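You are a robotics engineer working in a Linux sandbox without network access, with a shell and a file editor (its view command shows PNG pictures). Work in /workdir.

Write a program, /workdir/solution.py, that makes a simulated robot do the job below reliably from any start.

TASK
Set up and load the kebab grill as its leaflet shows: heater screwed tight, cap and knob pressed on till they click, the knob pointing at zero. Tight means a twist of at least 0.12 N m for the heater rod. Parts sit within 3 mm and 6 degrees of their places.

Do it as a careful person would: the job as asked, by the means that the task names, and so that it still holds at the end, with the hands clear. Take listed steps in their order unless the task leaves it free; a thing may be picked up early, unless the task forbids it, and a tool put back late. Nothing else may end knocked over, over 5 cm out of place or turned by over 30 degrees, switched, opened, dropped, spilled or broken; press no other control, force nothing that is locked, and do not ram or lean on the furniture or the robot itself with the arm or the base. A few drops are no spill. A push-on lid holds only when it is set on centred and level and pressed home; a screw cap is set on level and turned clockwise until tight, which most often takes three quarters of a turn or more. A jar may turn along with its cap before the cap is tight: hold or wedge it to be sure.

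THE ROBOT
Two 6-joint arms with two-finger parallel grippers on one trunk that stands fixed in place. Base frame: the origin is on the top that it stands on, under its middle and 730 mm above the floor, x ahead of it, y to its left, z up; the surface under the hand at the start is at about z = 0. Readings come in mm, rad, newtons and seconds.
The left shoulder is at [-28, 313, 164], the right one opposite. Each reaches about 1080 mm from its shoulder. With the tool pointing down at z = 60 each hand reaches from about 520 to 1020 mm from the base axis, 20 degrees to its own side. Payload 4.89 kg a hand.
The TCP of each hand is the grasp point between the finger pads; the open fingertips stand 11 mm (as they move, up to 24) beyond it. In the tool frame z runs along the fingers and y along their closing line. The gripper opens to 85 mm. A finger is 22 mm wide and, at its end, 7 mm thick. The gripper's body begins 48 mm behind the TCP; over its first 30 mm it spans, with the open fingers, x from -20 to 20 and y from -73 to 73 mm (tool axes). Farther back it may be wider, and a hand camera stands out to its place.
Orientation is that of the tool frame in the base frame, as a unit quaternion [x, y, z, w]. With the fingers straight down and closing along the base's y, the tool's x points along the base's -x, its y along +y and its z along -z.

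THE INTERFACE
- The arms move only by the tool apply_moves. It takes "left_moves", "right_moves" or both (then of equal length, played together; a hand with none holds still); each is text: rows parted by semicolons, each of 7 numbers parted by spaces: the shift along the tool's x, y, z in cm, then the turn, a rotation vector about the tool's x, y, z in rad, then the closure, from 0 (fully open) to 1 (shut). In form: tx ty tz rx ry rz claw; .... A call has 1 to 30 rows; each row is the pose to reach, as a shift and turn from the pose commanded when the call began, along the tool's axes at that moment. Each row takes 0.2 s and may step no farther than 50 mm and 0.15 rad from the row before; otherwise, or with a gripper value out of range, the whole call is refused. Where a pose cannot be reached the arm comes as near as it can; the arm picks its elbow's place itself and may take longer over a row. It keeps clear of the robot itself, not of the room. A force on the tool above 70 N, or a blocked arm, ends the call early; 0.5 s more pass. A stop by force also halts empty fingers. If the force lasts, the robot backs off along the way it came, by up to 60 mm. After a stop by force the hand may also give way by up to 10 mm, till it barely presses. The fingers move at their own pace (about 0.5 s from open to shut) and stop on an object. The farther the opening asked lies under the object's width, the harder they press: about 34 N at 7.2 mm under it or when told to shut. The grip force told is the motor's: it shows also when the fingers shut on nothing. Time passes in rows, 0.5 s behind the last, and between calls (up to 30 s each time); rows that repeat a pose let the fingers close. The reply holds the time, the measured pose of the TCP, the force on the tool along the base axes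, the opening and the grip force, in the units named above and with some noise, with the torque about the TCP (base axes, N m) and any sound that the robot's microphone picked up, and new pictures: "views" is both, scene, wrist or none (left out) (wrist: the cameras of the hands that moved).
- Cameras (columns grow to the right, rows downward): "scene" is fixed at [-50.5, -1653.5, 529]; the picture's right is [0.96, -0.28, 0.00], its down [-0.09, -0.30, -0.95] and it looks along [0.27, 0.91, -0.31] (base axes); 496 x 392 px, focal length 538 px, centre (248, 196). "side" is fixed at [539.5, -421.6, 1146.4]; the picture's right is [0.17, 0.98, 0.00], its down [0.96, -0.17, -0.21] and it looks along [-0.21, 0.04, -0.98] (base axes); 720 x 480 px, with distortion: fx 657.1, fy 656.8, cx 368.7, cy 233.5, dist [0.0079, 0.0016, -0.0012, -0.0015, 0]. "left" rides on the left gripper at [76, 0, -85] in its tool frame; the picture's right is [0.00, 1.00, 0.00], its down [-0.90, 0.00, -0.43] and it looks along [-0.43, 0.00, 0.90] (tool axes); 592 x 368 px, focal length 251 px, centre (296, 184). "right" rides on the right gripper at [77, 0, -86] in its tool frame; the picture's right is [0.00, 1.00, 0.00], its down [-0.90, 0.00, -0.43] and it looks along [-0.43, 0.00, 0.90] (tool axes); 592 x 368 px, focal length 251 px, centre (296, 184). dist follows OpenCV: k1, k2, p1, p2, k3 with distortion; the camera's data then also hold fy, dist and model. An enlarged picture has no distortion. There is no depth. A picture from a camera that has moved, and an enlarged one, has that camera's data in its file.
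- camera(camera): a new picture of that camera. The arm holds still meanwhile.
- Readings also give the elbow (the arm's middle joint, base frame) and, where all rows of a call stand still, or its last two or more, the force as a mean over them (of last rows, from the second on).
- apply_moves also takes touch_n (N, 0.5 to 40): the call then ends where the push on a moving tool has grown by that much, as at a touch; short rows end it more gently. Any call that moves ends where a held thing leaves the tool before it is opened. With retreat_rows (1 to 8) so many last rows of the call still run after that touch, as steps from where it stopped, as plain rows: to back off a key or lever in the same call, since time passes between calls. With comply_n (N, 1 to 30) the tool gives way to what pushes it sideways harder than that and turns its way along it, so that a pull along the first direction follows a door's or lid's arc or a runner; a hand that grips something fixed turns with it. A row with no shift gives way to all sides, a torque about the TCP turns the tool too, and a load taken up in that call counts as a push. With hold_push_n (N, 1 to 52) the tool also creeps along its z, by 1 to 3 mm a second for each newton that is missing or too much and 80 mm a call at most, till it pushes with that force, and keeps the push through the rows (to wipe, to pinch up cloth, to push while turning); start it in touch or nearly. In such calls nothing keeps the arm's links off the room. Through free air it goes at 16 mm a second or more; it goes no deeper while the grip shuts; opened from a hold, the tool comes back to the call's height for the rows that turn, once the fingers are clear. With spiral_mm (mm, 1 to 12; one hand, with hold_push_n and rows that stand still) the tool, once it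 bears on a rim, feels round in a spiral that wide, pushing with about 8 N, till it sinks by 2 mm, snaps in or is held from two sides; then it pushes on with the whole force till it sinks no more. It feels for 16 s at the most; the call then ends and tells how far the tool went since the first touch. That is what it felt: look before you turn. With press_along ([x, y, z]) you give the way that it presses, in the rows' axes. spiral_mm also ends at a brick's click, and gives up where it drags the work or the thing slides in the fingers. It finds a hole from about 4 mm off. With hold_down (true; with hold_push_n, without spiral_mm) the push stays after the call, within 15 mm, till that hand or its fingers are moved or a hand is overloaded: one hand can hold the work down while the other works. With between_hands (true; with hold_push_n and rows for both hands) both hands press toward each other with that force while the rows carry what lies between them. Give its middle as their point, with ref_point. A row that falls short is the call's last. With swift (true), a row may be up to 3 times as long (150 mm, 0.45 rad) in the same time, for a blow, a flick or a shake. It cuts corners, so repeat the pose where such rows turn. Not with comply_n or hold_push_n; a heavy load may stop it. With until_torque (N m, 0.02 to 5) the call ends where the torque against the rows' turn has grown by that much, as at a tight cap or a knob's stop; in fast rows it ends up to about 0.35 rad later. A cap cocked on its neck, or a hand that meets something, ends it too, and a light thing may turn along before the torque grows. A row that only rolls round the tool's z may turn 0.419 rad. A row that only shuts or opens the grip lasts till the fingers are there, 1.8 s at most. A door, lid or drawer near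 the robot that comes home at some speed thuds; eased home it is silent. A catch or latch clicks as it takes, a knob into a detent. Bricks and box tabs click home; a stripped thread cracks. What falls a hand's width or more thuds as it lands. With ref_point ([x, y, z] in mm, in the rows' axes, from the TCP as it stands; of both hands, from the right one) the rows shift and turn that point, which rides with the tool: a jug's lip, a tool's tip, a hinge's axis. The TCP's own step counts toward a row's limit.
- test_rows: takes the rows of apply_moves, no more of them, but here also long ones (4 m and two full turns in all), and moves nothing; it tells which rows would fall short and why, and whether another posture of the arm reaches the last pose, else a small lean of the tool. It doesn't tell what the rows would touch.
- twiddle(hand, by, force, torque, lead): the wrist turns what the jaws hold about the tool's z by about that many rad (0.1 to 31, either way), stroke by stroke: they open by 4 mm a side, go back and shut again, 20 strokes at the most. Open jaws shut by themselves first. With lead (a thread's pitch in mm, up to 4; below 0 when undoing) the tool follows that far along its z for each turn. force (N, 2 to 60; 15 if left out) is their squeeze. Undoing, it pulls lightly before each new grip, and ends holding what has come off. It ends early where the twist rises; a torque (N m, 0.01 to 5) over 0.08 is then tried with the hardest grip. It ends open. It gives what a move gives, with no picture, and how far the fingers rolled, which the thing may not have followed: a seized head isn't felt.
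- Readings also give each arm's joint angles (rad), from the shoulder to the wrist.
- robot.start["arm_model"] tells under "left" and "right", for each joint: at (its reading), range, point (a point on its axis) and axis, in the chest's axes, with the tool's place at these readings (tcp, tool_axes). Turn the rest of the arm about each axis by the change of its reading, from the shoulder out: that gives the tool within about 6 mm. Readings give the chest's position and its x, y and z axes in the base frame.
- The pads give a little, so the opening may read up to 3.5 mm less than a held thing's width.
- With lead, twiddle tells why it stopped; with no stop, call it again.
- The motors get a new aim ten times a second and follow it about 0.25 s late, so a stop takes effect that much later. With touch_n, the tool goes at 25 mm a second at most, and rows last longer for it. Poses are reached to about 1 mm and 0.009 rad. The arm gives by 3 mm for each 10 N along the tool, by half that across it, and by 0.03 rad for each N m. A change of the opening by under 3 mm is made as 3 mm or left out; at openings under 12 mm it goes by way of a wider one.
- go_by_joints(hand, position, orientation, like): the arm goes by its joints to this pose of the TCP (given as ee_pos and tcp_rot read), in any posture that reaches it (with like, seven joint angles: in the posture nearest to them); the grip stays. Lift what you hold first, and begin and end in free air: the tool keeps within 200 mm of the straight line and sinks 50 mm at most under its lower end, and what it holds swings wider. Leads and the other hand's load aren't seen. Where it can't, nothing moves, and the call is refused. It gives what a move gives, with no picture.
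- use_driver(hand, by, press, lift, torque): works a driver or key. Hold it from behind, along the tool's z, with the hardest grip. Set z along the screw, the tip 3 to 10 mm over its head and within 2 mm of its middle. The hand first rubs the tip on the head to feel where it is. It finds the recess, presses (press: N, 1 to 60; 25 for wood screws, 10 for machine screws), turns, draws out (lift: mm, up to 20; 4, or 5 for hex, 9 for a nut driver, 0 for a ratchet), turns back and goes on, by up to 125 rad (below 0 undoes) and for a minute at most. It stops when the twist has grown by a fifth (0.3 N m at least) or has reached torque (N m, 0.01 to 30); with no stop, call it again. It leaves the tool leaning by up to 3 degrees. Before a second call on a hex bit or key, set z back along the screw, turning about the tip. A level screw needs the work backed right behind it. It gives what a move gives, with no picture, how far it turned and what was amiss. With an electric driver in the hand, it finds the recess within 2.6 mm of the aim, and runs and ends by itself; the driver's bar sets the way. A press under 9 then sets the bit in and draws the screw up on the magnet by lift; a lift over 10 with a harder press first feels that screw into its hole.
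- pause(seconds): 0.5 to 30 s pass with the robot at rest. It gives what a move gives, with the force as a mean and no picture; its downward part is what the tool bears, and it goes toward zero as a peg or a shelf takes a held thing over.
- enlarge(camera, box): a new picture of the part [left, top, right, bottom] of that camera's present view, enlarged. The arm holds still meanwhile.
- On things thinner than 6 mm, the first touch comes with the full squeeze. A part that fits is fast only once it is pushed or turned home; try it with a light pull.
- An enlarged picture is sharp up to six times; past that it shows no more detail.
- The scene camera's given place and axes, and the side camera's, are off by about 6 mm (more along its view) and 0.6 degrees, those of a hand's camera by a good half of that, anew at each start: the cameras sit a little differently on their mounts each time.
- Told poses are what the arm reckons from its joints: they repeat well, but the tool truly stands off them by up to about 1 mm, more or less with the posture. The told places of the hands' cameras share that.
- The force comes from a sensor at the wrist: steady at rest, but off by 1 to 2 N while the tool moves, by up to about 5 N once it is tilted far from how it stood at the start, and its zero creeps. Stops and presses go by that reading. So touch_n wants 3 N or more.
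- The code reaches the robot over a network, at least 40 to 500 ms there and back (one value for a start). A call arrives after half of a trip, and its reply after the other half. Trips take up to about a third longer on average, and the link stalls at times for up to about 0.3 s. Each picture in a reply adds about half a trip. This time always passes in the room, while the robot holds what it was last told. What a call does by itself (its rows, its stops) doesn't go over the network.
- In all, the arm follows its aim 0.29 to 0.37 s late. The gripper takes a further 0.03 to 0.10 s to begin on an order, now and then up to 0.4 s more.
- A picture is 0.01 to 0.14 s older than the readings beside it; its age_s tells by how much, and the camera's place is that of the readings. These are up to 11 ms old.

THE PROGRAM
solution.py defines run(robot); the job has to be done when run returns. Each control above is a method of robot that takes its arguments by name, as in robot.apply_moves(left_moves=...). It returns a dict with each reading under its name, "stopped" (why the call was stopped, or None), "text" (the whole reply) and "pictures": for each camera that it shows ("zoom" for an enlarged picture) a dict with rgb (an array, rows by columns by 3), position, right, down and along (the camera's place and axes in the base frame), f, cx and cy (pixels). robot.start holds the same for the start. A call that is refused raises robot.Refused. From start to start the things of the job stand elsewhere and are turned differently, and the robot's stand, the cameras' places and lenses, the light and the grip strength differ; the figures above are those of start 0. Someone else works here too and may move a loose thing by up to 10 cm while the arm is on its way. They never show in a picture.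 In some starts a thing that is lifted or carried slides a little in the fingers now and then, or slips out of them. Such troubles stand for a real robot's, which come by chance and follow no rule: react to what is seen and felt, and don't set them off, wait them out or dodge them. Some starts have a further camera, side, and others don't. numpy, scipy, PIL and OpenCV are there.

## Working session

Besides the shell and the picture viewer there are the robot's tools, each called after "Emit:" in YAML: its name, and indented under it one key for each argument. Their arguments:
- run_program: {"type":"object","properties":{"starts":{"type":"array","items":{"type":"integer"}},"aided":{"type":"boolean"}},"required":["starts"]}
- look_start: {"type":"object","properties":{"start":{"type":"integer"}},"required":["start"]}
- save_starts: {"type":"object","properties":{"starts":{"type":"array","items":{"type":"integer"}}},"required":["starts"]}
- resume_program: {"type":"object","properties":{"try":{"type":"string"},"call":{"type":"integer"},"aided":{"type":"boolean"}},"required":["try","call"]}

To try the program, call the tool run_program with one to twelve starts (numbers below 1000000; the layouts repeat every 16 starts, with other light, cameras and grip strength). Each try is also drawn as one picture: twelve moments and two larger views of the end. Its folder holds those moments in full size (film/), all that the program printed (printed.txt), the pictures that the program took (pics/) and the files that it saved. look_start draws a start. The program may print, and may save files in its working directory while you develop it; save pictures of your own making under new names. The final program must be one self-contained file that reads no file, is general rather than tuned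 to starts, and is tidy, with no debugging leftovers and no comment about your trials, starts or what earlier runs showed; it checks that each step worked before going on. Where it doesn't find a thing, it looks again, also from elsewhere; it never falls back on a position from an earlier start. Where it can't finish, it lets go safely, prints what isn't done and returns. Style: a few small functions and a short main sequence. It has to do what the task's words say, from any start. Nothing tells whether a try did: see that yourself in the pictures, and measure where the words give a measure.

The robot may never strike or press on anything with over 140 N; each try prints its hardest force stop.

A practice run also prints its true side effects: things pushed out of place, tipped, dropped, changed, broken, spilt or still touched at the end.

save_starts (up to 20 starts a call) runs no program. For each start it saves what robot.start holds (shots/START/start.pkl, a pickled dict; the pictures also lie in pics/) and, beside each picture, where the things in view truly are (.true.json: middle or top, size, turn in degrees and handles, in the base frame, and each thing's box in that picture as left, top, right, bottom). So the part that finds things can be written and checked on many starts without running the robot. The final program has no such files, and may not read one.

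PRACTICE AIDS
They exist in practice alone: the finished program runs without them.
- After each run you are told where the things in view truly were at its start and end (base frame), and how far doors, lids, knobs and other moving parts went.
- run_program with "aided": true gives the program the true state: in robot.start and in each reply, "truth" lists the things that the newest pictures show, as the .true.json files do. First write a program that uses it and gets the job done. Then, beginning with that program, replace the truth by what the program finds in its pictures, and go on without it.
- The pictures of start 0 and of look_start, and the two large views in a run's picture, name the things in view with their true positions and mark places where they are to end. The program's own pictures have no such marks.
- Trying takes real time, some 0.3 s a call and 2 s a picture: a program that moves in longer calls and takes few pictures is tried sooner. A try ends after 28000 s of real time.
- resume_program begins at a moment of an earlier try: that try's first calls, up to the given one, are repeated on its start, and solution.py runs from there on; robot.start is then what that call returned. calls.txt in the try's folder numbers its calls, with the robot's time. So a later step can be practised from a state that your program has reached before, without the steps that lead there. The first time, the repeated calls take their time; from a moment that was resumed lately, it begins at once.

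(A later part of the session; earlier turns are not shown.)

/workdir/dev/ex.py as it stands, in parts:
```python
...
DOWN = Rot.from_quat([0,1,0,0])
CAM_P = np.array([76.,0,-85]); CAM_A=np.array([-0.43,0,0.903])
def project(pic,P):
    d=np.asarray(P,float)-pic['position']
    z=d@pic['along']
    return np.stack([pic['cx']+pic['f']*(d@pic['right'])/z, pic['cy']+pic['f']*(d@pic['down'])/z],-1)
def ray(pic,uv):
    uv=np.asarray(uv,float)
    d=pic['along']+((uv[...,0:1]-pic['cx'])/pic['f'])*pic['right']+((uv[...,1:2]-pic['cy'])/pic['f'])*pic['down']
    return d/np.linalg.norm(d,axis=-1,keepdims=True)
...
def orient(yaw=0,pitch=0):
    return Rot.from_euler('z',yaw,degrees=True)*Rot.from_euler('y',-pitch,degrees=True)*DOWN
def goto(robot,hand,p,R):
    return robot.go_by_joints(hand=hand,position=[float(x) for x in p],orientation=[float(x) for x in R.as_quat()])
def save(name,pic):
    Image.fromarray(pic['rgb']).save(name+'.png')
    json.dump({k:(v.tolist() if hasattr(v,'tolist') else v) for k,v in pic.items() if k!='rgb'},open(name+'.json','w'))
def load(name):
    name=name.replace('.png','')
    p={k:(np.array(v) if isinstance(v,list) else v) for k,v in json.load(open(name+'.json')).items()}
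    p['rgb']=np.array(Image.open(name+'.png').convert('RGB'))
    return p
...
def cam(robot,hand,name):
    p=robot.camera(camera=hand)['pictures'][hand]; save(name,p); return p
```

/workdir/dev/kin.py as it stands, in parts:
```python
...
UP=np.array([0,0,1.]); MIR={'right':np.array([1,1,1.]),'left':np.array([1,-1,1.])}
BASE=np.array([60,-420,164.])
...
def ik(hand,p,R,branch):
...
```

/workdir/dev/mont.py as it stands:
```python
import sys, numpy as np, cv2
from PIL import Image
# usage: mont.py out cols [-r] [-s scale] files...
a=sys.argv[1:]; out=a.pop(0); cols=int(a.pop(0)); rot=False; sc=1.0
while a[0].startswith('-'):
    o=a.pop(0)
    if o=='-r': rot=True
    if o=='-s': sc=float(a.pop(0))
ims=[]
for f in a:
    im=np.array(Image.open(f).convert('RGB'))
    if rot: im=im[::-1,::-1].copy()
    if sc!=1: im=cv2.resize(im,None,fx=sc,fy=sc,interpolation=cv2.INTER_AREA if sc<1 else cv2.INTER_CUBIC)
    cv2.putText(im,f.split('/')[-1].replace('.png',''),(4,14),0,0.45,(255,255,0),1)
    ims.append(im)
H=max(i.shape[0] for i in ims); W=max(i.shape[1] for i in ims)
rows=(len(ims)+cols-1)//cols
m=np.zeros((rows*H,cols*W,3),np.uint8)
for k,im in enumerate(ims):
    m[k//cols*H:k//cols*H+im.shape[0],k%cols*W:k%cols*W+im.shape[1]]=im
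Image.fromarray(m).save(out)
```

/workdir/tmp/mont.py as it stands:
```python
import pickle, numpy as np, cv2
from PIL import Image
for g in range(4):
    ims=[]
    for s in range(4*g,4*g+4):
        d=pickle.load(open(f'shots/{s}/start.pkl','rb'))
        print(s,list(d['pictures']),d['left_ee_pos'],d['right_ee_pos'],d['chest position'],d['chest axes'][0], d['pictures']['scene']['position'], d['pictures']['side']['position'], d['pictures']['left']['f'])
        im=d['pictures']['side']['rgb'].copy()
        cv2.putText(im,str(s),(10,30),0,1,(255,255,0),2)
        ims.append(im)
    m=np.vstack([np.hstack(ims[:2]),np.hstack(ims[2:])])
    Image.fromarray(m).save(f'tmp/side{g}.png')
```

View /workdir/tmp/m.png

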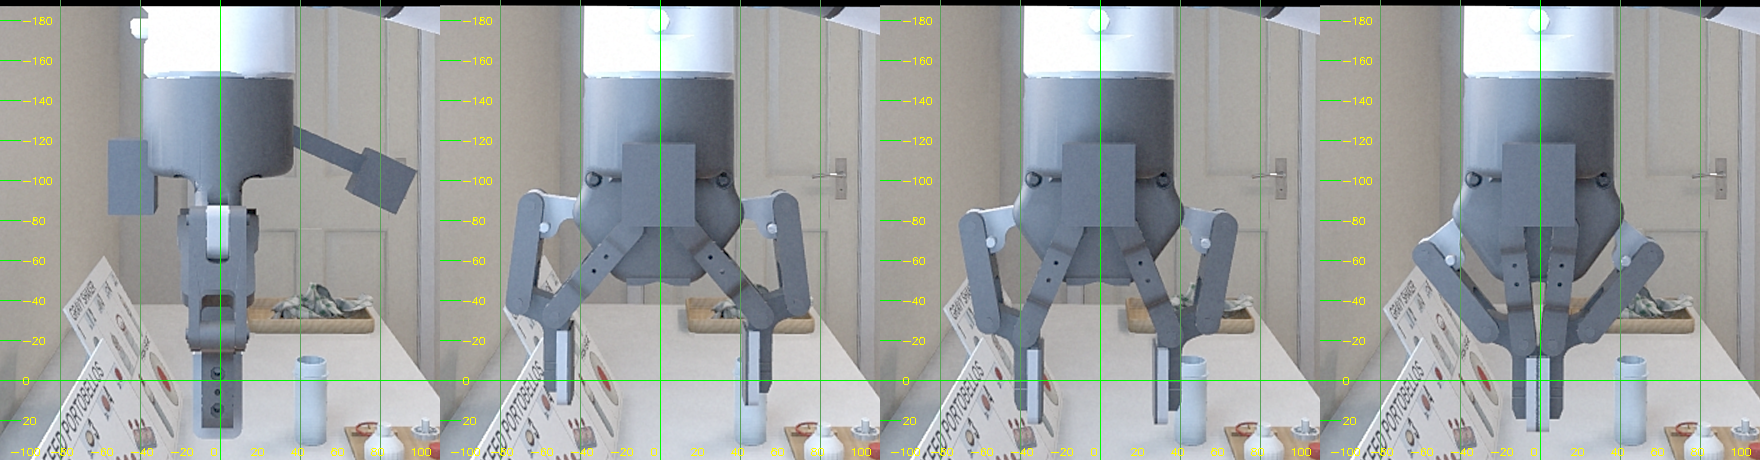

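View /workdir/tmp/m2.png

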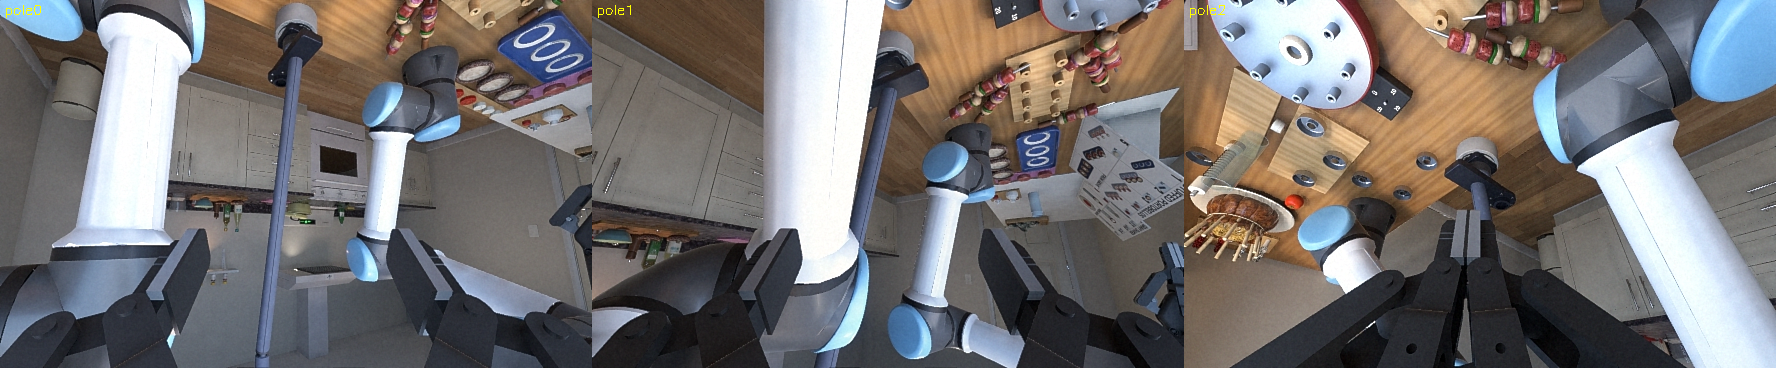

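```bash
cd /workdir; cat > tmp/t.py <<'E'
import sys; sys.path.insert(0,'/workdir/dev')
from ex import *; import cv2
np.set_printoptions(precision=1,suppress=True)
def tri(obs):
    A=np.zeros((3,3));b=np.zeros(3)
    for p,u in obs:
        d=ray(p,np.array(u,float));M=np.eye(3)-np.outer(d,d);A+=M;b+=M@p['position']
    X=np.linalg.solve(A,b)
    return X,[round(float(np.linalg.norm(project(p,X)-u)),1) for p,u in obs]
D='runs/006_start12/'
a,b,c=[load(D+f'pole{i}') for i in range(3)]
print(tri([(a,(298,60)),(c,(1476-1184,186))]))
print(tri([(a,(280,75)),(c,(1491-1184,197))]))
print(tri([(a,(298,20)),(c,(1476-1184,155))]))
for uv in [(298,60),(281,200),(262,352)]:
    d=ray(a,np.array(uv,float)); t=-a['position'][1]/d[1]; X=a['position']+t*d; print(X, 14*((X-a['position'])@a['along'])/a['f'])
import pickle
for s,uvs in [(10,[(615,640),(715,540)]),(0,[(550,35)])]:
    pass
E
python3 tmp/t.py
cat > dev/body.py <<'E'
from kin import *
def chain(a,b,r,n): return [np.append(np.array(a,float)+(np.array(b,float)-a)*t,r) for t in np.linspace(0,1,n)]
def links(hand,q):
    q=np.asarray(q,float); c,s=np.cos,np.sin
    q0,q1,q2,q3,q4,q5=[q[...,i,None] for i in range(6)]
    a=c(q0)*[1,0,0]+s(q0)*[0,1,0]; n=np.cross(UP,a)
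    el=BASE+425*(s(q1)*a+c(q1)*UP); wr=el+392*(s(q1+q2)*a+c(q1+q2)*UP)
    ph=q1+q2-q3; u=c(ph)*a-s(ph)*UP; tz=n*c(q4)-(s(ph)*a+c(ph)*UP)*s(q4)
    w2=wr+134*n; w3=w2+100*u; B=BASE+0*a
    caps=[(B-130*UP,B+15*UP,68),(B+40*n,B+150*n,62),(B+138*n,el+138*n,52),(el+150*n,el+10*n,62),(el+7*n,wr+7*n,44),(wr-5*n,w2,42),(w2-15*u,w3,42),(w3-15*tz,w3+110*tz,42)]
    return [(A*MIR[hand],B*MIR[hand],r) for A,B,r in caps]
E
cat > tmp/t2.py <<'E'
import sys; sys.path.insert(0,'/workdir/dev')
from ex import *; from body import *; import cv2
ims=[]
for s in (1,13):
    d=pickle.load(open(f'shots/{s}/start.pkl','rb')); p=d['pictures']['side']; im=p['rgb'].copy(); m=np.zeros(im.shape[:2],np.uint8)
    caps=sum([links(h,np.delete(d[h+'_joint angles'],2)) for h in ('left','right')],[])+[(np.array([0,0,0]),np.array([0,0,40]),45),(np.array([0,0,0]),np.array([0,0,900]),18),(np.array([40,0,70]),np.array([-60,0,70]),30)]
    for A,B,r in caps:
        m[:]=0
        for t in np.linspace(0,1,30):
            X=A+(B-A)*t; z=(X-p['position'])@p['along']
            if z>50: cv2.circle(m,tuple(project(p,X).astype(int).tolist()),int(r*p['f']/z),255,-1)
        cv2.drawContours(im,cv2.findContours(m,0,2)[0],-1,(0,255,0),1)
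    ims.append(im)
Image.fromarray(np.hstack(ims)).save('tmp/m.png')
E
python3 tmp/t2.py
```

```text
(array([ 10.8,  -1.4, 112.5]), [0.5, 0.5])
(array([-52.7,  10.6, 109.5]), [2.3, 2.3])
(array([11.8,  1.2, 12.2]), [2.2, 1.9])
[ 14.2   0.  114.2] 31.693549838201164
[-64.6   0.  424.2] 32.08044412955849
[-155.6    0.   770.7] 32.65469284113636
```

View /workdir/tmp/m.png

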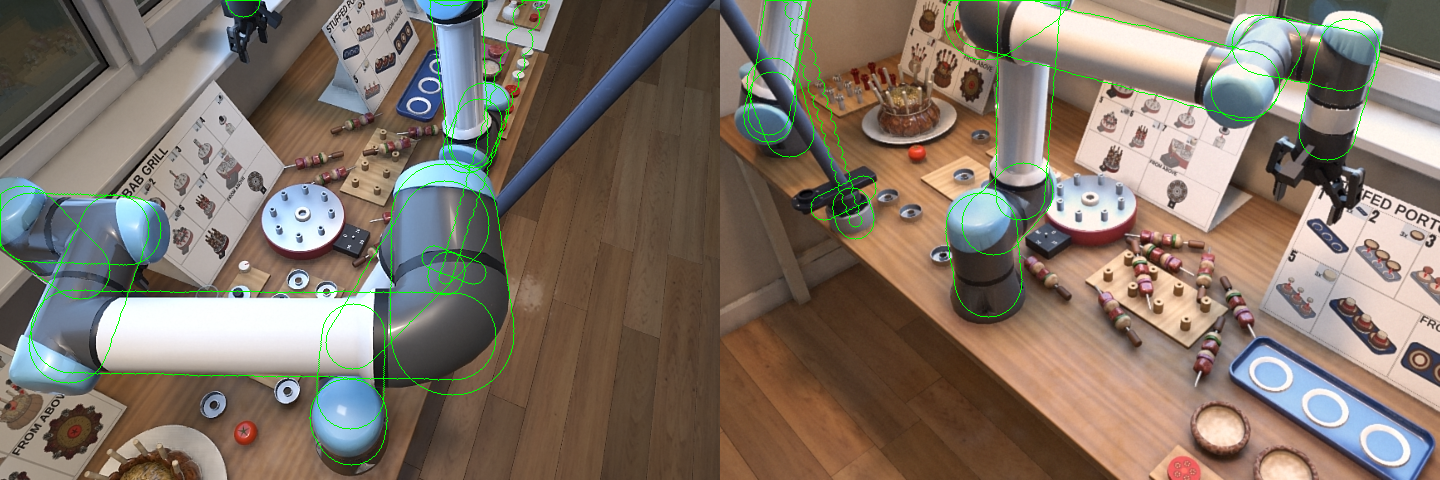

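```bash
cd /workdir; cat > solution.py <<'E'
import sys; sys.path.insert(0,'/workdir/dev')
from ex import *
from kin import *
import time
def place(robot,hand,c,R):
    p=np.array(c)-R.apply(CAM_P); q=ik(hand,p,R.as_matrix(),0); print(hand,c,q.round(2))
    robot.go_by_joints(hand=hand,position=p.tolist(),orientation=R.as_quat().tolist(),like=np.insert(q,2,0).tolist())
def run(robot):
    t0=time.time()
    gy=[t for t in robot.start['truth'] if t['name']=='grill base'][0]['centre'][1]
    rows=';'.join(f'0 0 {-4*k} 0 0 0 0' for k in range(1,5))
    robot.apply_moves(left_moves=rows,right_moves=rows)
    goto(robot,'left',[330,750,480],DOWN)
    for k,dy in enumerate((-330,-110,110,330)):
        y=gy+dy; hand='right' if y<0 else 'left'
        if hand=='left': goto(robot,'right',[330,-750,480],DOWN)
        R=orient(90 if hand=='right' else -90,-20)
        place(robot,hand,[330,y,560],R); robot.pause(seconds=0.5)
        cam(robot,hand,f's{k}a')
        robot.apply_moves(**{hand+'_moves':'0 3.5 0 0 0 0 0;0 7 0 0 0 0 0;0 7 0 0 0 0 0;0 7 0 0 0 0 0'})
        cam(robot,hand,f's{k}b')
    print(time.time()-t0)
E
```

```text
(no output)
```

Emit:
run_program:
  starts: [0,4,12,15]
  aided: true

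```text
start 0: the program ran to its end; ended at 25 s after 22 calls; force stops 0; side effects: none; picture: runs/007_start0/film.png
truly, at the start (base frame, mm): grill base middle [333.0, -430.0, 38.0], turned -92.0 degrees; drip cup middle [240.0, -243.0, 19.0], turned 90.0 degrees; lamb skewer middle [145.0, -753.0, 17.0], turned 135.0 degrees; drip cup middle [481.0, 47.0, 9.0], turned 11.0 degrees; lamb skewer middle [357.0, -692.0, 16.0], turned -149.0 degrees; drip cup middle [41.0, -205.0, 9.0], turned 142.0 degrees; lamb skewer middle [225.0, -494.0, 35.0], turned -116.0 degrees; drip cup middle [320.0, -188.0, 19.0], turned -97.0 degrees; lamb skewer middle [254.0, -531.0, 40.0], turned 6.0 degrees; drip cup middle [240.0, -100.0, 19.0], turned 90.0 degrees; lamb skewer middle [168.0, -674.0, 22.0], turned 126.0 degrees; drip cup middle [316.0, -101.0, 19.0], turned 90.0 degrees; lamb skewer middle [473.0, -596.0, 15.0], turned -34.0 degrees; drip cup middle [155.0, -206.0, 9.0], turned 5.0 degrees; lamb skewer middle [143.0, -564.0, 15.0], turned 25.0 degrees; drip cup middle [218.0, -24.0, 19.0], turned -119.0 degrees
truly, at the end (base frame, mm): grill base middle [333.0, -430.0, 38.0], turned -92.0 degrees; drip cup middle [240.0, -243.0, 19.0], turned 90.0 degrees; lamb skewer middle [145.0, -753.0, 17.0], turned 135.0 degrees; drip cup middle [481.0, 47.0, 9.0], turned 11.0 degrees; lamb skewer middle [357.0, -692.0, 16.0], turned -149.0 degrees; drip cup middle [41.0, -205.0, 9.0], turned 142.0 degrees; lamb skewer middle [225.0, -494.0, 35.0], turned -116.0 degrees; drip cup middle [320.0, -188.0, 19.0], turned -97.0 degrees; lamb skewer middle [254.0, -531.0, 40.0], turned 6.0 degrees; drip cup middle [240.0, -100.0, 19.0], turned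 90.0 degrees; lamb skewer middle [168.0, -674.0, 22.0], turned 126.0 degrees; drip cup middle [316.0, -101.0, 19.0], turned 90.0 degrees; lamb skewer middle [473.0, -596.0, 15.0], turned -34.0 degrees; drip cup middle [155.0, -206.0, 9.0], turned 5.0 degrees; lamb skewer middle [143.0, -564.0, 15.0], turned 25.0 degrees; drip cup middle [218.0, -24.0, 19.0], turned -119.0 degrees
right [330, -760.0, 560] [-1.07 -0.38  1.71  1.64  1.74 -2.67]
right [330, -540.0, 560] [-0.5  -0.57  1.77  1.37  1.88 -2.1 ]
right [330, -320.0, 560] [ 0.3  -0.35  1.58  1.13  1.9  -1.25]
right [330, -100.0, 560] [ 0.77  0.08  1.19  1.02  1.82 -0.77]
15.701982259750366

start 4: the program ran to its end; ended at 30 s after 24 calls; force stops 0; side effects: none; picture: runs/007_start4/film.png
truly, at the start (base frame, mm): grill base middle [343.0, -95.0, 38.0], turned -90.0 degrees; drip cup middle [161.0, 31.0, 9.0], turned 89.0 degrees; lamb skewer middle [406.0, -459.0, 25.0], turned 164.0 degrees; drip cup middle [198.0, 207.0, 17.0], turned -84.0 degrees; lamb skewer middle [299.0, -540.0, 15.0], turned -86.0 degrees; drip cup middle [41.0, 266.0, 9.0], turned -119.0 degrees; lamb skewer middle [513.0, -333.0, 22.0], turned -4.0 degrees; drip cup middle [87.0, 90.0, 9.0], turned -102.0 degrees; lamb skewer middle [431.0, -476.0, 15.0], turned 165.0 degrees; drip cup middle [520.0, 236.0, 9.0], turned -104.0 degrees; lamb skewer middle [248.0, -380.0, 16.0], turned 27.0 degrees; drip cup middle [324.0, 153.0, 19.0], turned -147.0 degrees; lamb skewer middle [477.0, -231.0, 15.0], turned 149.0 degrees; drip cup middle [237.0, 289.0, 19.0], turned 90.0 degrees; lamb skewer middle [420.0, -357.0, 27.0], turned 65.0 degrees; drip cup middle [332.0, 327.0, 16.0], turned 76.0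 degrees
truly, at the end (base frame, mm): grill base middle [343.0, -95.0, 38.0], turned -90.0 degrees; drip cup middle [161.0, 31.0, 9.0], turned 89.0 degrees; lamb skewer middle [406.0, -459.0, 25.0], turned 164.0 degrees; drip cup middle [198.0, 207.0, 17.0], turned -84.0 degrees; lamb skewer middle [299.0, -540.0, 15.0], turned -86.0 degrees; drip cup middle [41.0, 266.0, 9.0], turned -119.0 degrees; lamb skewer middle [513.0, -333.0, 22.0], turned -4.0 degrees; drip cup middle [87.0, 90.0, 9.0], turned -102.0 degrees; lamb skewer middle [431.0, -476.0, 15.0], turned 165.0 degrees; drip cup middle [520.0, 236.0, 9.0], turned -104.0 degrees; lamb skewer middle [248.0, -380.0, 16.0], turned 27.0 degrees; drip cup middle [324.0, 153.0, 19.0], turned -147.0 degrees; lamb skewer middle [477.0, -231.0, 15.0], turned 149.0 degrees; drip cup middle [237.0, 289.0, 19.0], turned 90.0 degrees; lamb skewer middle [420.0, -357.0, 27.0], turned 65.0 degrees; drip cup middle [332.0, 327.0, 16.0], turned 76.0 degrees
right [330, -425.0, 560] [-0.05 -0.5   1.7   1.22  1.92 -1.63]
right [330, -205.0, 560] [ 0.59 -0.14  1.41  1.07  1.86 -0.96]
left [330, 15.0, 560] [ 0.87  0.28  0.94  0.95  1.79 -0.67]
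left [330, 235.0, 560] [ 0.52 -0.2   1.46  1.08  1.87 -1.02]
18.951775789260864

start 12: the program ran to its end; ended at 40 s after 24 calls; force stops 0; side effects: none; picture: runs/007_start12/film.png
truly, at the start (base frame, mm): grill base middle [342.0, 5.0, 38.0], turned -90.0 degrees; drip cup middle [268.0, 370.0, 19.0], turned -60.0 degrees; lamb skewer middle [100.0, -240.0, 15.0], turned 115.0 degrees; drip cup middle [313.0, 175.0, 19.0], turned 90.0 degrees; lamb skewer middle [382.0, -269.0, 15.0], turned 20.0 degrees; drip cup middle [237.0, 246.0, 19.0], turned 90.0 degrees; lamb skewer middle [352.0, -434.0, 15.0], turned -80.0 degrees; drip cup middle [74.0, 103.0, 9.0], turned -130.0 degrees; lamb skewer middle [162.0, -260.0, 15.0], turned 141.0 degrees; drip cup middle [156.0, 281.0, 9.0], turned 143.0 degrees; lamb skewer middle [392.0, -205.0, 15.0], turned -161.0 degrees; drip cup middle [620.0, 307.0, 9.0], turned -179.0 degrees; lamb skewer middle [171.0, -181.0, 20.0], turned -68.0 degrees; drip cup middle [47.0, 257.0, 9.0], turned -154.0 degrees; lamb skewer middle [467.0, -83.0, 15.0], turned -28.0 degrees; drip cup middle [471.0, 472.0, 9.0], turned -10.0 degrees
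truly, at the end (base frame, mm): grill base middle [342.0, 5.0, 38.0], turned -90.0 degrees; drip cup middle [268.0, 370.0, 19.0], turned -60.0 degrees; lamb skewer middle [100.0, -240.0, 15.0], turned 115.0 degrees; drip cup middle [313.0, 175.0, 19.0], turned 90.0 degrees; lamb skewer middle [382.0, -269.0, 15.0], turned 20.0 degrees; drip cup middle [237.0, 246.0, 19.0], turned 90.0 degrees; lamb skewer middle [352.0, -434.0, 15.0], turned -80.0 degrees; drip cup middle [74.0, 103.0, 9.0], turned -130.0 degrees; lamb skewer middle [162.0, -260.0, 15.0], turned 141.0 degrees; drip cup middle [156.0, 281.0, 9.0], turned 143.0 degrees; lamb skewer middle [392.0, -205.0, 15.0], turned -161.0 degrees; drip cup middle [620.0, 307.0, 9.0], turned -179.0 degrees; lamb skewer middle [171.0, -181.0, 20.0], turned -68.0 degrees; drip cup middle [47.0, 257.0, 9.0], turned -154.0 degrees; lamb skewer middle [467.0, -83.0, 15.0], turned -28.0 degrees; drip cup middle [471.0, 472.0, 9.0], turned -10.0 degrees
right [330, -325.0, 560] [ 0.29 -0.36  1.59  1.13  1.9  -1.26]
right [330, -105.0, 560] [ 0.76  0.07  1.2   1.02  1.82 -0.78]
left [330, 115.0, 560] [ 0.74  0.04  1.22  1.03  1.83 -0.8 ]
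left [330, 335.0, 560] [ 0.26 -0.37  1.6   1.14  1.91 -1.3 ]
23.041647911071777

start 15: the program ran to its end; ended at 35 s after 23 calls; force stops 1, the hardest at 78 N; side effects: none; picture: runs/007_start15/film.png
truly, at the start (base frame, mm): grill base middle [303.0, -296.0, 38.0], turned -89.0 degrees; drip cup middle [83.0, -185.0, 9.0], turned -78.0 degrees; lamb skewer middle [407.0, -591.0, 15.0], turned 81.0 degrees; drip cup middle [269.0, -109.0, 19.0], turned 171.0 degrees; lamb skewer middle [344.0, -522.0, 32.0], turned -2.0 degrees; drip cup middle [131.0, 15.0, 9.0], turned -151.0 degrees; lamb skewer middle [405.0, -639.0, 15.0], turned 61.0 degrees; drip cup middle [515.0, -24.0, 9.0], turned 2.0 degrees; lamb skewer middle [164.0, -661.0, 15.0], turned -50.0 degrees; drip cup middle [87.0, 126.0, 9.0], turned 44.0 degrees; lamb skewer middle [431.0, -557.0, 15.0], turned 84.0 degrees; drip cup middle [252.0, 22.0, 19.0], turned -2.0 degrees; lamb skewer middle [315.0, -735.0, 21.0], turned -148.0 degrees; drip cup middle [237.0, 89.0, 19.0], turned 90.0 degrees; lamb skewer middle [375.0, -743.0, 15.0], turned -3.0 degrees; drip cup middle [421.0, 179.0, 9.0], turned 161.0 degrees
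truly, at the end (base frame, mm): grill base middle [303.0, -296.0, 38.0], turned -89.0 degrees; drip cup middle [83.0, -185.0, 9.0], turned -78.0 degrees; lamb skewer middle [407.0, -591.0, 15.0], turned 81.0 degrees; drip cup middle [269.0, -109.0, 19.0], turned 171.0 degrees; lamb skewer middle [344.0, -522.0, 32.0], turned -2.0 degrees; drip cup middle [131.0, 15.0, 9.0], turned -151.0 degrees; lamb skewer middle [405.0, -639.0, 15.0], turned 61.0 degrees; drip cup middle [515.0, -24.0, 9.0], turned 2.0 degrees; lamb skewer middle [164.0, -661.0, 15.0], turned -50.0 degrees; drip cup middle [87.0, 126.0, 9.0], turned 44.0 degrees; lamb skewer middle [431.0, -557.0, 15.0], turned 84.0 degrees; drip cup middle [252.0, 22.0, 19.0], turned -2.0 degrees; lamb skewer middle [315.0, -735.0, 21.0], turned -148.0 degrees; drip cup middle [237.0, 89.0, 19.0], turned 90.0 degrees; lamb skewer middle [375.0, -743.0, 15.0], turned -3.0 degrees; drip cup middle [421.0, 179.0, 9.0], turned 161.0 degrees
right [330, -626.0, 560] [-0.79 -0.54  1.78  1.49  1.81 -2.39]
right [330, -406.0, 560] [ 0.02 -0.47  1.68  1.2   1.92 -1.55]
right [330, -186.0, 560] [ 0.62 -0.1   1.37  1.06  1.85 -0.92]
left [330, 34.0, 560] [ 0.85  0.23  1.01  0.97  1.8  -0.69]
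22.795859575271606
```

```bash
ls /workdir/runs
```

```text
002_start12
003_start12
004_start12
005_start0
006_start12
007_start0
007_start12
007_start15
007_start4
```

```bash
cd /workdir; cat runs/007_start15/calls.txt | head -30 | tr '\n' ';'; cat > dev/st.py <<'E'
from ex import *; import cv2
def stereo(a,b,near=200,block=5):
    if (b['position']-a['position'])@a['right']<0: a,b=b,a
    base=b['position']-a['position']; B=np.linalg.norm(base); right=base/B
    down=np.cross(a['along'],right); down/=np.linalg.norm(down); along=np.cross(right,down)
    v=dict(a,right=right,down=down,along=along); H,W=a['rgb'].shape[:2]
    nd=int(np.ceil(a['f']*B/near/16)*16)
    uv=np.stack(np.meshgrid(np.arange(-nd,W),np.arange(H)),-1).astype(float); d=ray(v,uv)
    ims=[]
    for p in (a,b):
        m=project(p,p['position']+d).astype(np.float32); ims.append(cv2.GaussianBlur(cv2.remap(p['rgb'],m[...,0],m[...,1],cv2.INTER_LINEAR),(0,0),0.7))
    sg=cv2.StereoSGBM_create(0,nd,block,P1=24*block**2,P2=160*block**2,disp12MaxDiff=1,preFilterCap=31,uniquenessRatio=12,speckleWindowSize=150,speckleRange=1,mode=cv2.STEREO_SGBM_MODE_HH)
    disp=sg.compute(*ims)/16.
    ok=disp>3
    X=a['position']+d*(a['f']*B/np.maximum(disp,1)/(d@along))[...,None]
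    return X[:,nd:],ok[:,nd:],ims[0][:,nd:]
E
cat > tmp/t.py <<'E'
import sys; sys.path.insert(0,'/workdir/dev')
from st import *
rows=[]
for s,k in ((12,1),(12,2),(0,0)):
    a,b=load(f'runs/007_start{s}/s{k}a'),load(f'runs/007_start{s}/s{k}b')
    X,ok,im=stereo(a,b)
    def cm(lo,hi):
        c=cv2.applyColorMap(np.clip((X[...,2]-lo)/(hi-lo)*255,0,255).astype(np.uint8),cv2.COLORMAP_TURBO)[...,::-1].copy(); c[~ok]=0; return c
    rows.append(np.hstack([im,cm(-50,400),cm(-20,60)]))
Image.fromarray(np.vstack(rows)).save('tmp/m.png')
E
python3 tmp/t.py; cd runs/007_start15; ls film; python3 ../../dev/mont.py /workdir/tmp/m2.png 4 -s 0.7 film/00* film/01* film/02* film/03* film/04* film/05* film/06* film/08*
```

```text
1 1.7 s apply_moves;2 5.0 s go_by_joints;3 7.4 s go_by_joints;4 8.7 s pause;5 9.0 s camera;6 11.0 s apply_moves;7 11.3 s camera;8 13.9 s go_by_joints;9 15.2 s pause;10 15.5 s camera;11 17.5 s apply_moves;12 17.8 s camera;13 19.9 s go_by_joints;14 21.2 s pause;15 21.4 s camera;16 23.5 s apply_moves;17 23.8 s camera;18 27.3 s go_by_joints;19 30.7 s go_by_joints;20 32.0 s pause;21 32.3 s camera;22 34.3 s apply_moves;23 34.6 s camera;00_0s.png
01_5s.png
02_5s.png
03_11s.png
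04_11s.png
05_18s.png
06_18s.png
07_23s.png
08_23s.png
09_31s.png
10_31s.png
11_35s.png
```

View /workdir/tmp/m.png

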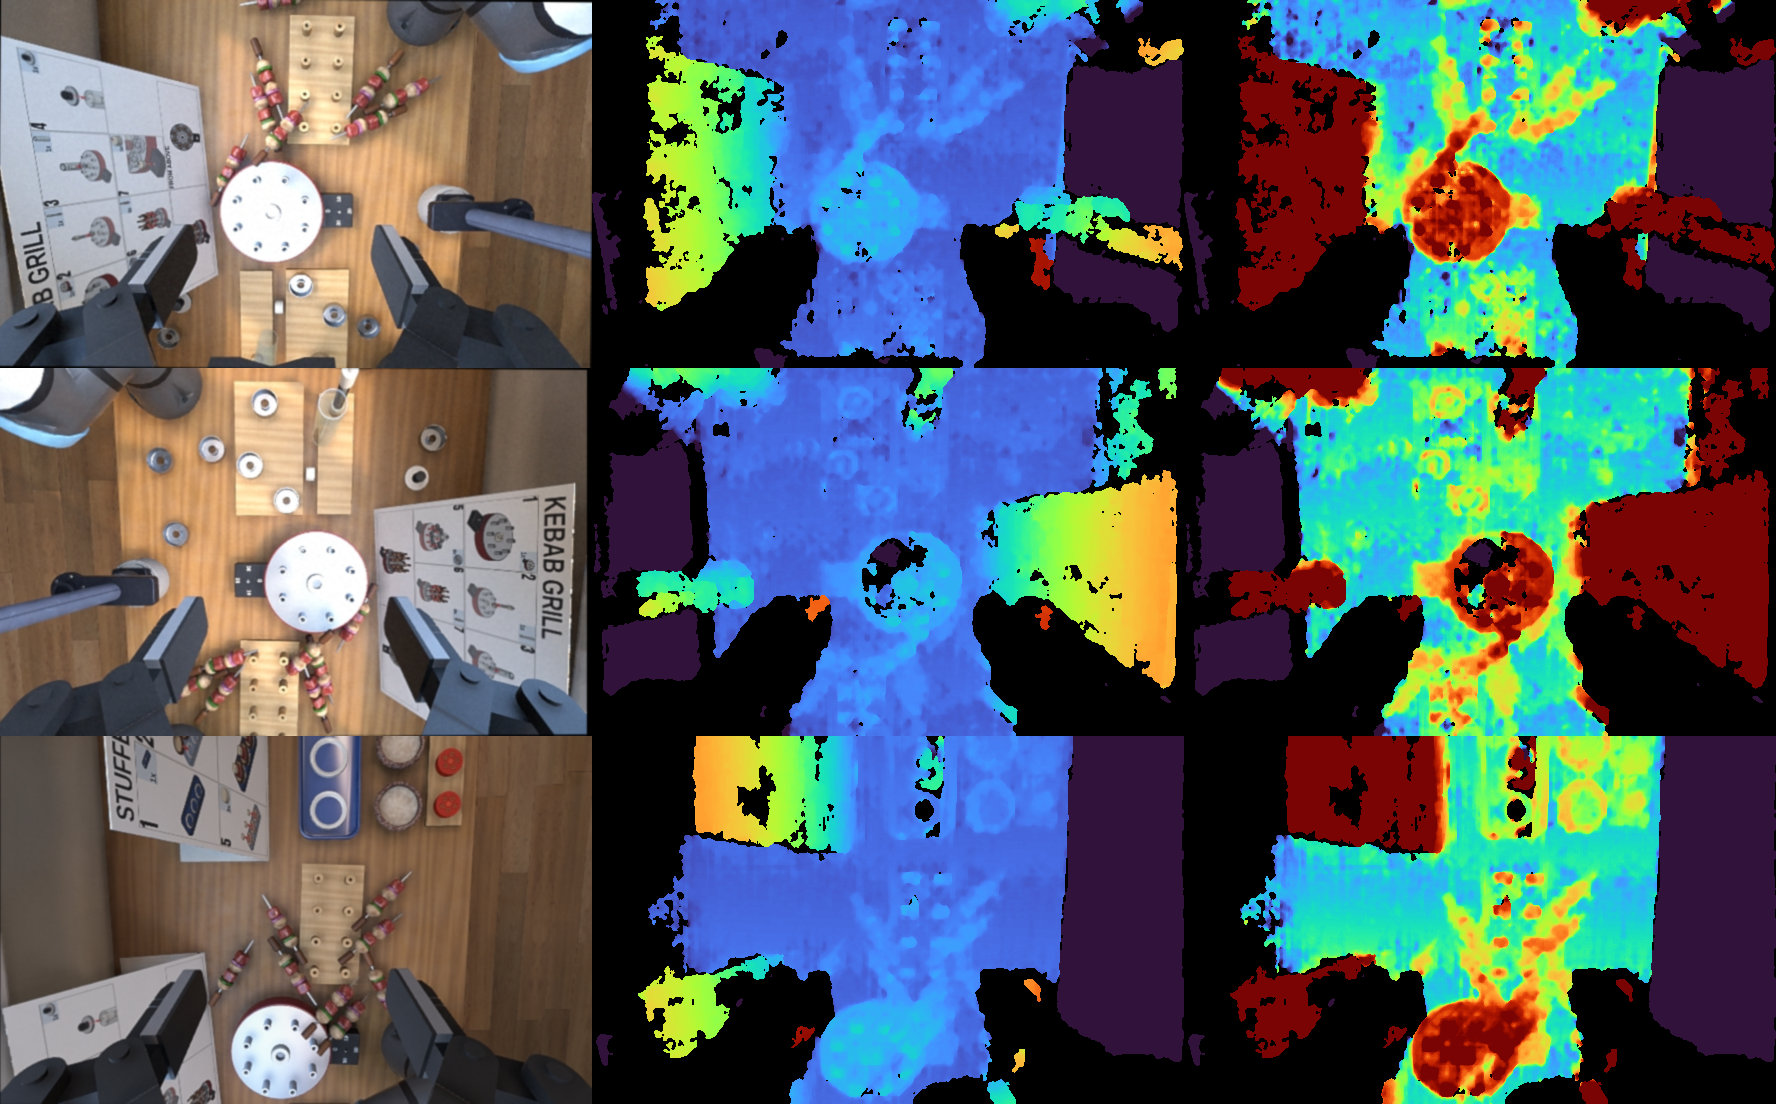

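View /workdir/tmp/m2.png

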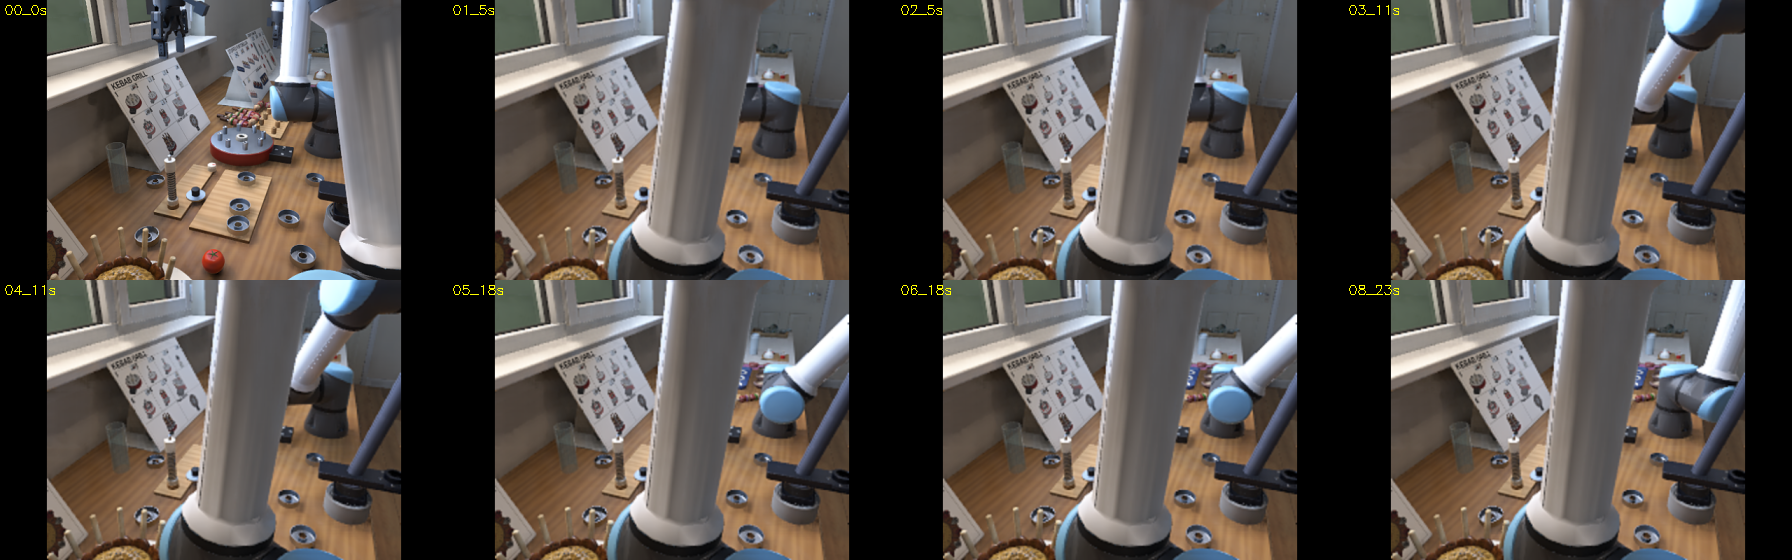

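```bash
cd /workdir; cat > solution.py <<'E'
import sys; sys.path.insert(0,'/workdir/dev')
from ex import *
from kin import *
class Spy:
    def __init__(s,r): s.r=r; s.start=r.start
    def __getattr__(s,n):
        def f(**k):
            o=getattr(s.r,n)(**k)
            if o['stopped']: print(n,k,o['text'])
            return o
        return f
def place(robot,hand,c,R):
    p=np.array(c)-R.apply(CAM_P); q=ik(hand,p,R.as_matrix(),0)
    robot.go_by_joints(hand=hand,position=p.tolist(),orientation=R.as_quat().tolist(),like=np.insert(q,2,0).tolist())
def run(robot):
    robot=Spy(robot); gy=-296
    rows=';'.join(f'0 0 {-4*k} 0 0 0 0' for k in range(1,5))
    robot.apply_moves(left_moves=rows,right_moves=rows)
    goto(robot,'left',[330,750,480],DOWN)
    for k,dy in enumerate((-330,-110,110,330)):
        y=gy+dy; hand='right' if y<0 else 'left'
        if hand=='left': goto(robot,'right',[330,-750,480],DOWN)
        R=orient(90 if hand=='right' else -90,-20)
        place(robot,hand,[330,y,560],R); robot.pause(seconds=0.5)
        robot.apply_moves(**{hand+'_moves':'0 3.5 0 0 0 0 0;0 7 0 0 0 0 0;0 7 0 0 0 0 0;0 7 0 0 0 0 0'})
E
```

```text
(no output)
```

Emit:
run_program:
  starts: [15]

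```text
start 15: the program ran to its end; ended at 31 s after 15 calls; force stops 1, the hardest at 78 N; side effects: none; picture: runs/008_start15/film.png
truly, at the start (base frame, mm): grill base middle [303.0, -296.0, 38.0], turned -89.0 degrees; drip cup middle [83.0, -185.0, 9.0], turned -78.0 degrees; lamb skewer middle [407.0, -591.0, 15.0], turned 81.0 degrees; drip cup middle [269.0, -109.0, 19.0], turned 171.0 degrees; lamb skewer middle [344.0, -522.0, 32.0], turned -2.0 degrees; drip cup middle [131.0, 15.0, 9.0], turned -151.0 degrees; lamb skewer middle [405.0, -639.0, 15.0], turned 61.0 degrees; drip cup middle [515.0, -24.0, 9.0], turned 2.0 degrees; lamb skewer middle [164.0, -661.0, 15.0], turned -50.0 degrees; drip cup middle [87.0, 126.0, 9.0], turned 44.0 degrees; lamb skewer middle [431.0, -557.0, 15.0], turned 84.0 degrees; drip cup middle [252.0, 22.0, 19.0], turned -2.0 degrees; lamb skewer middle [315.0, -735.0, 21.0], turned -148.0 degrees; drip cup middle [237.0, 89.0, 19.0], turned 90.0 degrees; lamb skewer middle [375.0, -743.0, 15.0], turned -3.0 degrees; drip cup middle [421.0, 179.0, 9.0], turned 161.0 degrees
truly, at the end (base frame, mm): grill base middle [303.0, -296.0, 38.0], turned -89.0 degrees; drip cup middle [83.0, -185.0, 9.0], turned -78.0 degrees; lamb skewer middle [407.0, -591.0, 15.0], turned 81.0 degrees; drip cup middle [269.0, -109.0, 19.0], turned 171.0 degrees; lamb skewer middle [344.0, -522.0, 32.0], turned -2.0 degrees; drip cup middle [131.0, 15.0, 9.0], turned -151.0 degrees; lamb skewer middle [405.0, -639.0, 15.0], turned 61.0 degrees; drip cup middle [515.0, -24.0, 9.0], turned 2.0 degrees; lamb skewer middle [164.0, -661.0, 15.0], turned -50.0 degrees; drip cup middle [87.0, 126.0, 9.0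], turned 44.0 degrees; lamb skewer middle [431.0, -557.0, 15.0], turned 84.0 degrees; drip cup middle [252.0, 22.0, 19.0], turned -2.0 degrees; lamb skewer middle [315.0, -735.0, 21.0], turned -148.0 degrees; drip cup middle [237.0, 89.0, 19.0], turned 90.0 degrees; lamb skewer middle [375.0, -743.0, 15.0], turned -3.0 degrees; drip cup middle [421.0, 179.0, 9.0], turned 161.0 degrees
go_by_joints {'hand': 'left', 'position': [330.0, 750.0, 480.0], 'orientation': [0.0, 1.0, 0.0, 0.0]} clock: 5.0
left_ee_pos: [341.6, 730.4, 487.4]
left_tcp_rot: [0.023, 0.999, 0.042, -0.01]
left_ft_force: [-6.8, -13.8, -2.3]
left_torque: [0.33, -0.27, 0.66]
left_opening: 82.9
left_gripper_force: 0.0
left_joint angles: [-1.126, -0.192, 0.0, 1.396, 1.272, 1.623, -1.175]
left_elbow: [30.9, 344.1, 581.0]
right_ee_pos: [343.2, -929.9, 431.7]
right_tcp_rot: [-0.001, 1.0, 0.0, 0.0]
right_ft_force: [0.0, -0.1, -0.5]
right_torque: [0.02, -0.02, -0.01]
right_opening: 85.1
right_gripper_force: 0.1
right_joint angles: [-1.297, 0.206, 0.0, 1.122, 1.33, 1.571, -1.299]
right_elbow: [90.9, -502.1, 580.1]
the left upper arm leant on something, up to 12 N
chest position: [-0.2, 0.1, 164.0]
chest axes: [[1.0, 0.0008, 0.0001], [-0.0008, 1.0, 0.0001], [-0.0001, -0.0001, 1.0]]
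stops so far: 1, the hardest at 78 N
stopped (left hand): the force on the tool passed its limit at 78 N (the readings are from after the stop); the commanded pose is now the measured one
```

```bash
cd /workdir; cat > solution.py <<'E'
import sys; sys.path.insert(0,'/workdir/dev')
from ex import *
from kin import *
def look(robot,hand,c,target,up,name):
    a=np.array(target,float)-c; a/=np.linalg.norm(a); y=np.cross(up,a); y/=np.linalg.norm(y); x=np.cross(y,a)
    R=Rot.from_matrix(np.stack([x,y,a],1))*Rot.from_euler('y',np.arcsin(0.43))
    r=goto(robot,hand,np.array(c)-R.apply(CAM_P),R); robot.pause(seconds=0.5)
    return cam(robot,hand,name)
def run(robot):
    rows=';'.join(f'0 0 {-4*k} 0 0 0 0' for k in range(1,5))
    robot.apply_moves(left_moves=rows,right_moves=rows)
    look(robot,'left',np.array([430,100,560.]),[430,900,250],[0,0,1],'a')
    robot.apply_moves(left_moves='0 3.5 0 0 0 0 0;0 7 0 0 0 0 0;0 7 0 0 0 0 0;0 7 0 0 0 0 0')
    cam(robot,'left','b')
    look(robot,'left',np.array([330,100,520.]),[700,100,300],[0,1,0],'c')
    robot.apply_moves(left_moves='0 3.5 0 0 0 0 0;0 7 0 0 0 0 0;0 7 0 0 0 0 0;0 7 0 0 0 0 0')
    cam(robot,'left','d')
E
```

```text
(no output)
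```

Emit:
run_program:
  starts: [15,0]

```text
start 15: the program ran to its end; ended at 17 s after 11 calls; force stops 0; side effects: none; picture: runs/009_start15/film.png
truly, at the start (base frame, mm): grill base middle [303.0, -296.0, 38.0], turned -89.0 degrees; drip cup middle [83.0, -185.0, 9.0], turned -78.0 degrees; lamb skewer middle [407.0, -591.0, 15.0], turned 81.0 degrees; drip cup middle [269.0, -109.0, 19.0], turned 171.0 degrees; lamb skewer middle [344.0, -522.0, 32.0], turned -2.0 degrees; drip cup middle [131.0, 15.0, 9.0], turned -151.0 degrees; lamb skewer middle [405.0, -639.0, 15.0], turned 61.0 degrees; drip cup middle [515.0, -24.0, 9.0], turned 2.0 degrees; lamb skewer middle [164.0, -661.0, 15.0], turned -50.0 degrees; drip cup middle [87.0, 126.0, 9.0], turned 44.0 degrees; lamb skewer middle [431.0, -557.0, 15.0], turned 84.0 degrees; drip cup middle [252.0, 22.0, 19.0], turned -2.0 degrees; lamb skewer middle [315.0, -735.0, 21.0], turned -148.0 degrees; drip cup middle [237.0, 89.0, 19.0], turned 90.0 degrees; lamb skewer middle [375.0, -743.0, 15.0], turned -3.0 degrees; drip cup middle [421.0, 179.0, 9.0], turned 161.0 degrees
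truly, at the end (base frame, mm): grill base middle [303.0, -296.0, 38.0], turned -89.0 degrees; drip cup middle [83.0, -185.0, 9.0], turned -78.0 degrees; lamb skewer middle [407.0, -591.0, 15.0], turned 81.0 degrees; drip cup middle [269.0, -109.0, 19.0], turned 171.0 degrees; lamb skewer middle [344.0, -522.0, 32.0], turned -2.0 degrees; drip cup middle [131.0, 15.0, 9.0], turned -151.0 degrees; lamb skewer middle [405.0, -639.0, 15.0], turned 61.0 degrees; drip cup middle [515.0, -24.0, 9.0], turned 2.0 degrees; lamb skewer middle [164.0, -661.0, 15.0], turned -50.0 degrees; drip cup middle [87.0, 126.0, 9.0], turned 44.0 degrees; lamb skewer middle [431.0, -557.0, 15.0], turned 84.0 degrees; drip cup middle [252.0, 22.0, 19.0], turned -2.0 degrees; lamb skewer middle [315.0, -735.0, 21.0], turned -148.0 degrees; drip cup middle [237.0, 89.0, 19.0], turned 90.0 degrees; lamb skewer middle [375.0, -743.0, 15.0], turned -3.0 degrees; drip cup middle [421.0, 179.0, 9.0], turned 161.0 degrees

start 0: the program ran to its end; ended at 14 s after 11 calls; force stops 0; side effects: none; picture: runs/009_start0/film.png
truly, at the start (base frame, mm): grill base middle [333.0, -430.0, 38.0], turned -92.0 degrees; drip cup middle [240.0, -243.0, 19.0], turned 90.0 degrees; lamb skewer middle [145.0, -753.0, 17.0], turned 135.0 degrees; drip cup middle [481.0, 47.0, 9.0], turned 11.0 degrees; lamb skewer middle [357.0, -692.0, 16.0], turned -149.0 degrees; drip cup middle [41.0, -205.0, 9.0], turned 142.0 degrees; lamb skewer middle [225.0, -494.0, 35.0], turned -116.0 degrees; drip cup middle [320.0, -188.0, 19.0], turned -97.0 degrees; lamb skewer middle [254.0, -531.0, 40.0], turned 6.0 degrees; drip cup middle [240.0, -100.0, 19.0], turned 90.0 degrees;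 lamb skewer middle [168.0, -674.0, 22.0], turned 126.0 degrees; drip cup middle [316.0, -101.0, 19.0], turned 90.0 degrees; lamb skewer middle [473.0, -596.0, 15.0], turned -34.0 degrees; drip cup middle [155.0, -206.0, 9.0], turned 5.0 degrees; lamb skewer middle [143.0, -564.0, 15.0], turned 25.0 degrees; drip cup middle [218.0, -24.0, 19.0], turned -119.0 degrees
truly, at the end (base frame, mm): grill base middle [333.0, -430.0, 38.0], turned -92.0 degrees; drip cup middle [240.0, -243.0, 19.0], turned 90.0 degrees; lamb skewer middle [145.0, -753.0, 17.0], turned 135.0 degrees; drip cup middle [481.0, 47.0, 9.0], turned 11.0 degrees; lamb skewer middle [357.0, -692.0, 16.0], turned -149.0 degrees; drip cup middle [41.0, -205.0, 9.0], turned 142.0 degrees; lamb skewer middle [225.0, -494.0, 35.0], turned -116.0 degrees; drip cup middle [320.0, -188.0, 19.0], turned -97.0 degrees; lamb skewer middle [254.0, -531.0, 40.0], turned 6.0 degrees; drip cup middle [240.0, -100.0, 19.0], turned 90.0 degrees; lamb skewer middle [168.0, -674.0, 22.0], turned 126.0 degrees; drip cup middle [316.0, -101.0, 19.0], turned 90.0 degrees; lamb skewer middle [473.0, -596.0, 15.0], turned -34.0 degrees; drip cup middle [155.0, -206.0, 9.0], turned 5.0 degrees; lamb skewer middle [143.0, -564.0, 15.0], turned 25.0 degrees; drip cup middle [218.0, -24.0, 19.0], turned -119.0 degrees
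```

```bash
cd /workdir; cat > tmp/t.py <<'E'
import sys; sys.path.insert(0,'/workdir/dev')
from st import *
np.set_printoptions(precision=0,suppress=True)
rows=[]
for s in (15,0):
    row=[]
    for n,m in ('ab','cd'):
        a,b=load(f'runs/009_start{s}/{n}'),load(f'runs/009_start{s}/{m}')
        X,ok,im=stereo(a,b)
        im=(255*(im/255.)**0.7).astype(np.uint8)[::-1,::-1].copy(); X=X[::-1,::-1]; ok=ok[::-1,::-1]
        im=cv2.resize(im,None,fx=1.5,fy=1.5)
        for v in range(20,368,42):
            for u in range(20,560,70):
                w=(slice(v-4,v+5),slice(u-4,u+5))
                if ok[w].mean()>.7:
                    P=np.median(X[w][ok[w]],0); cv2.circle(im,(int(u*1.5),int(v*1.5)),2,(255,0,0),-1); cv2.putText(im,'%d,%d,%d'%tuple(P),(int(u*1.5)-20,int(v*1.5)-4),0,0.36,(255,255,0))
        row.append(im)
    rows.append(np.hstack(row))
Image.fromarray(np.vstack(rows)).save('tmp/m.png')
E
python3 tmp/t.py
```

```text
(no output)
```

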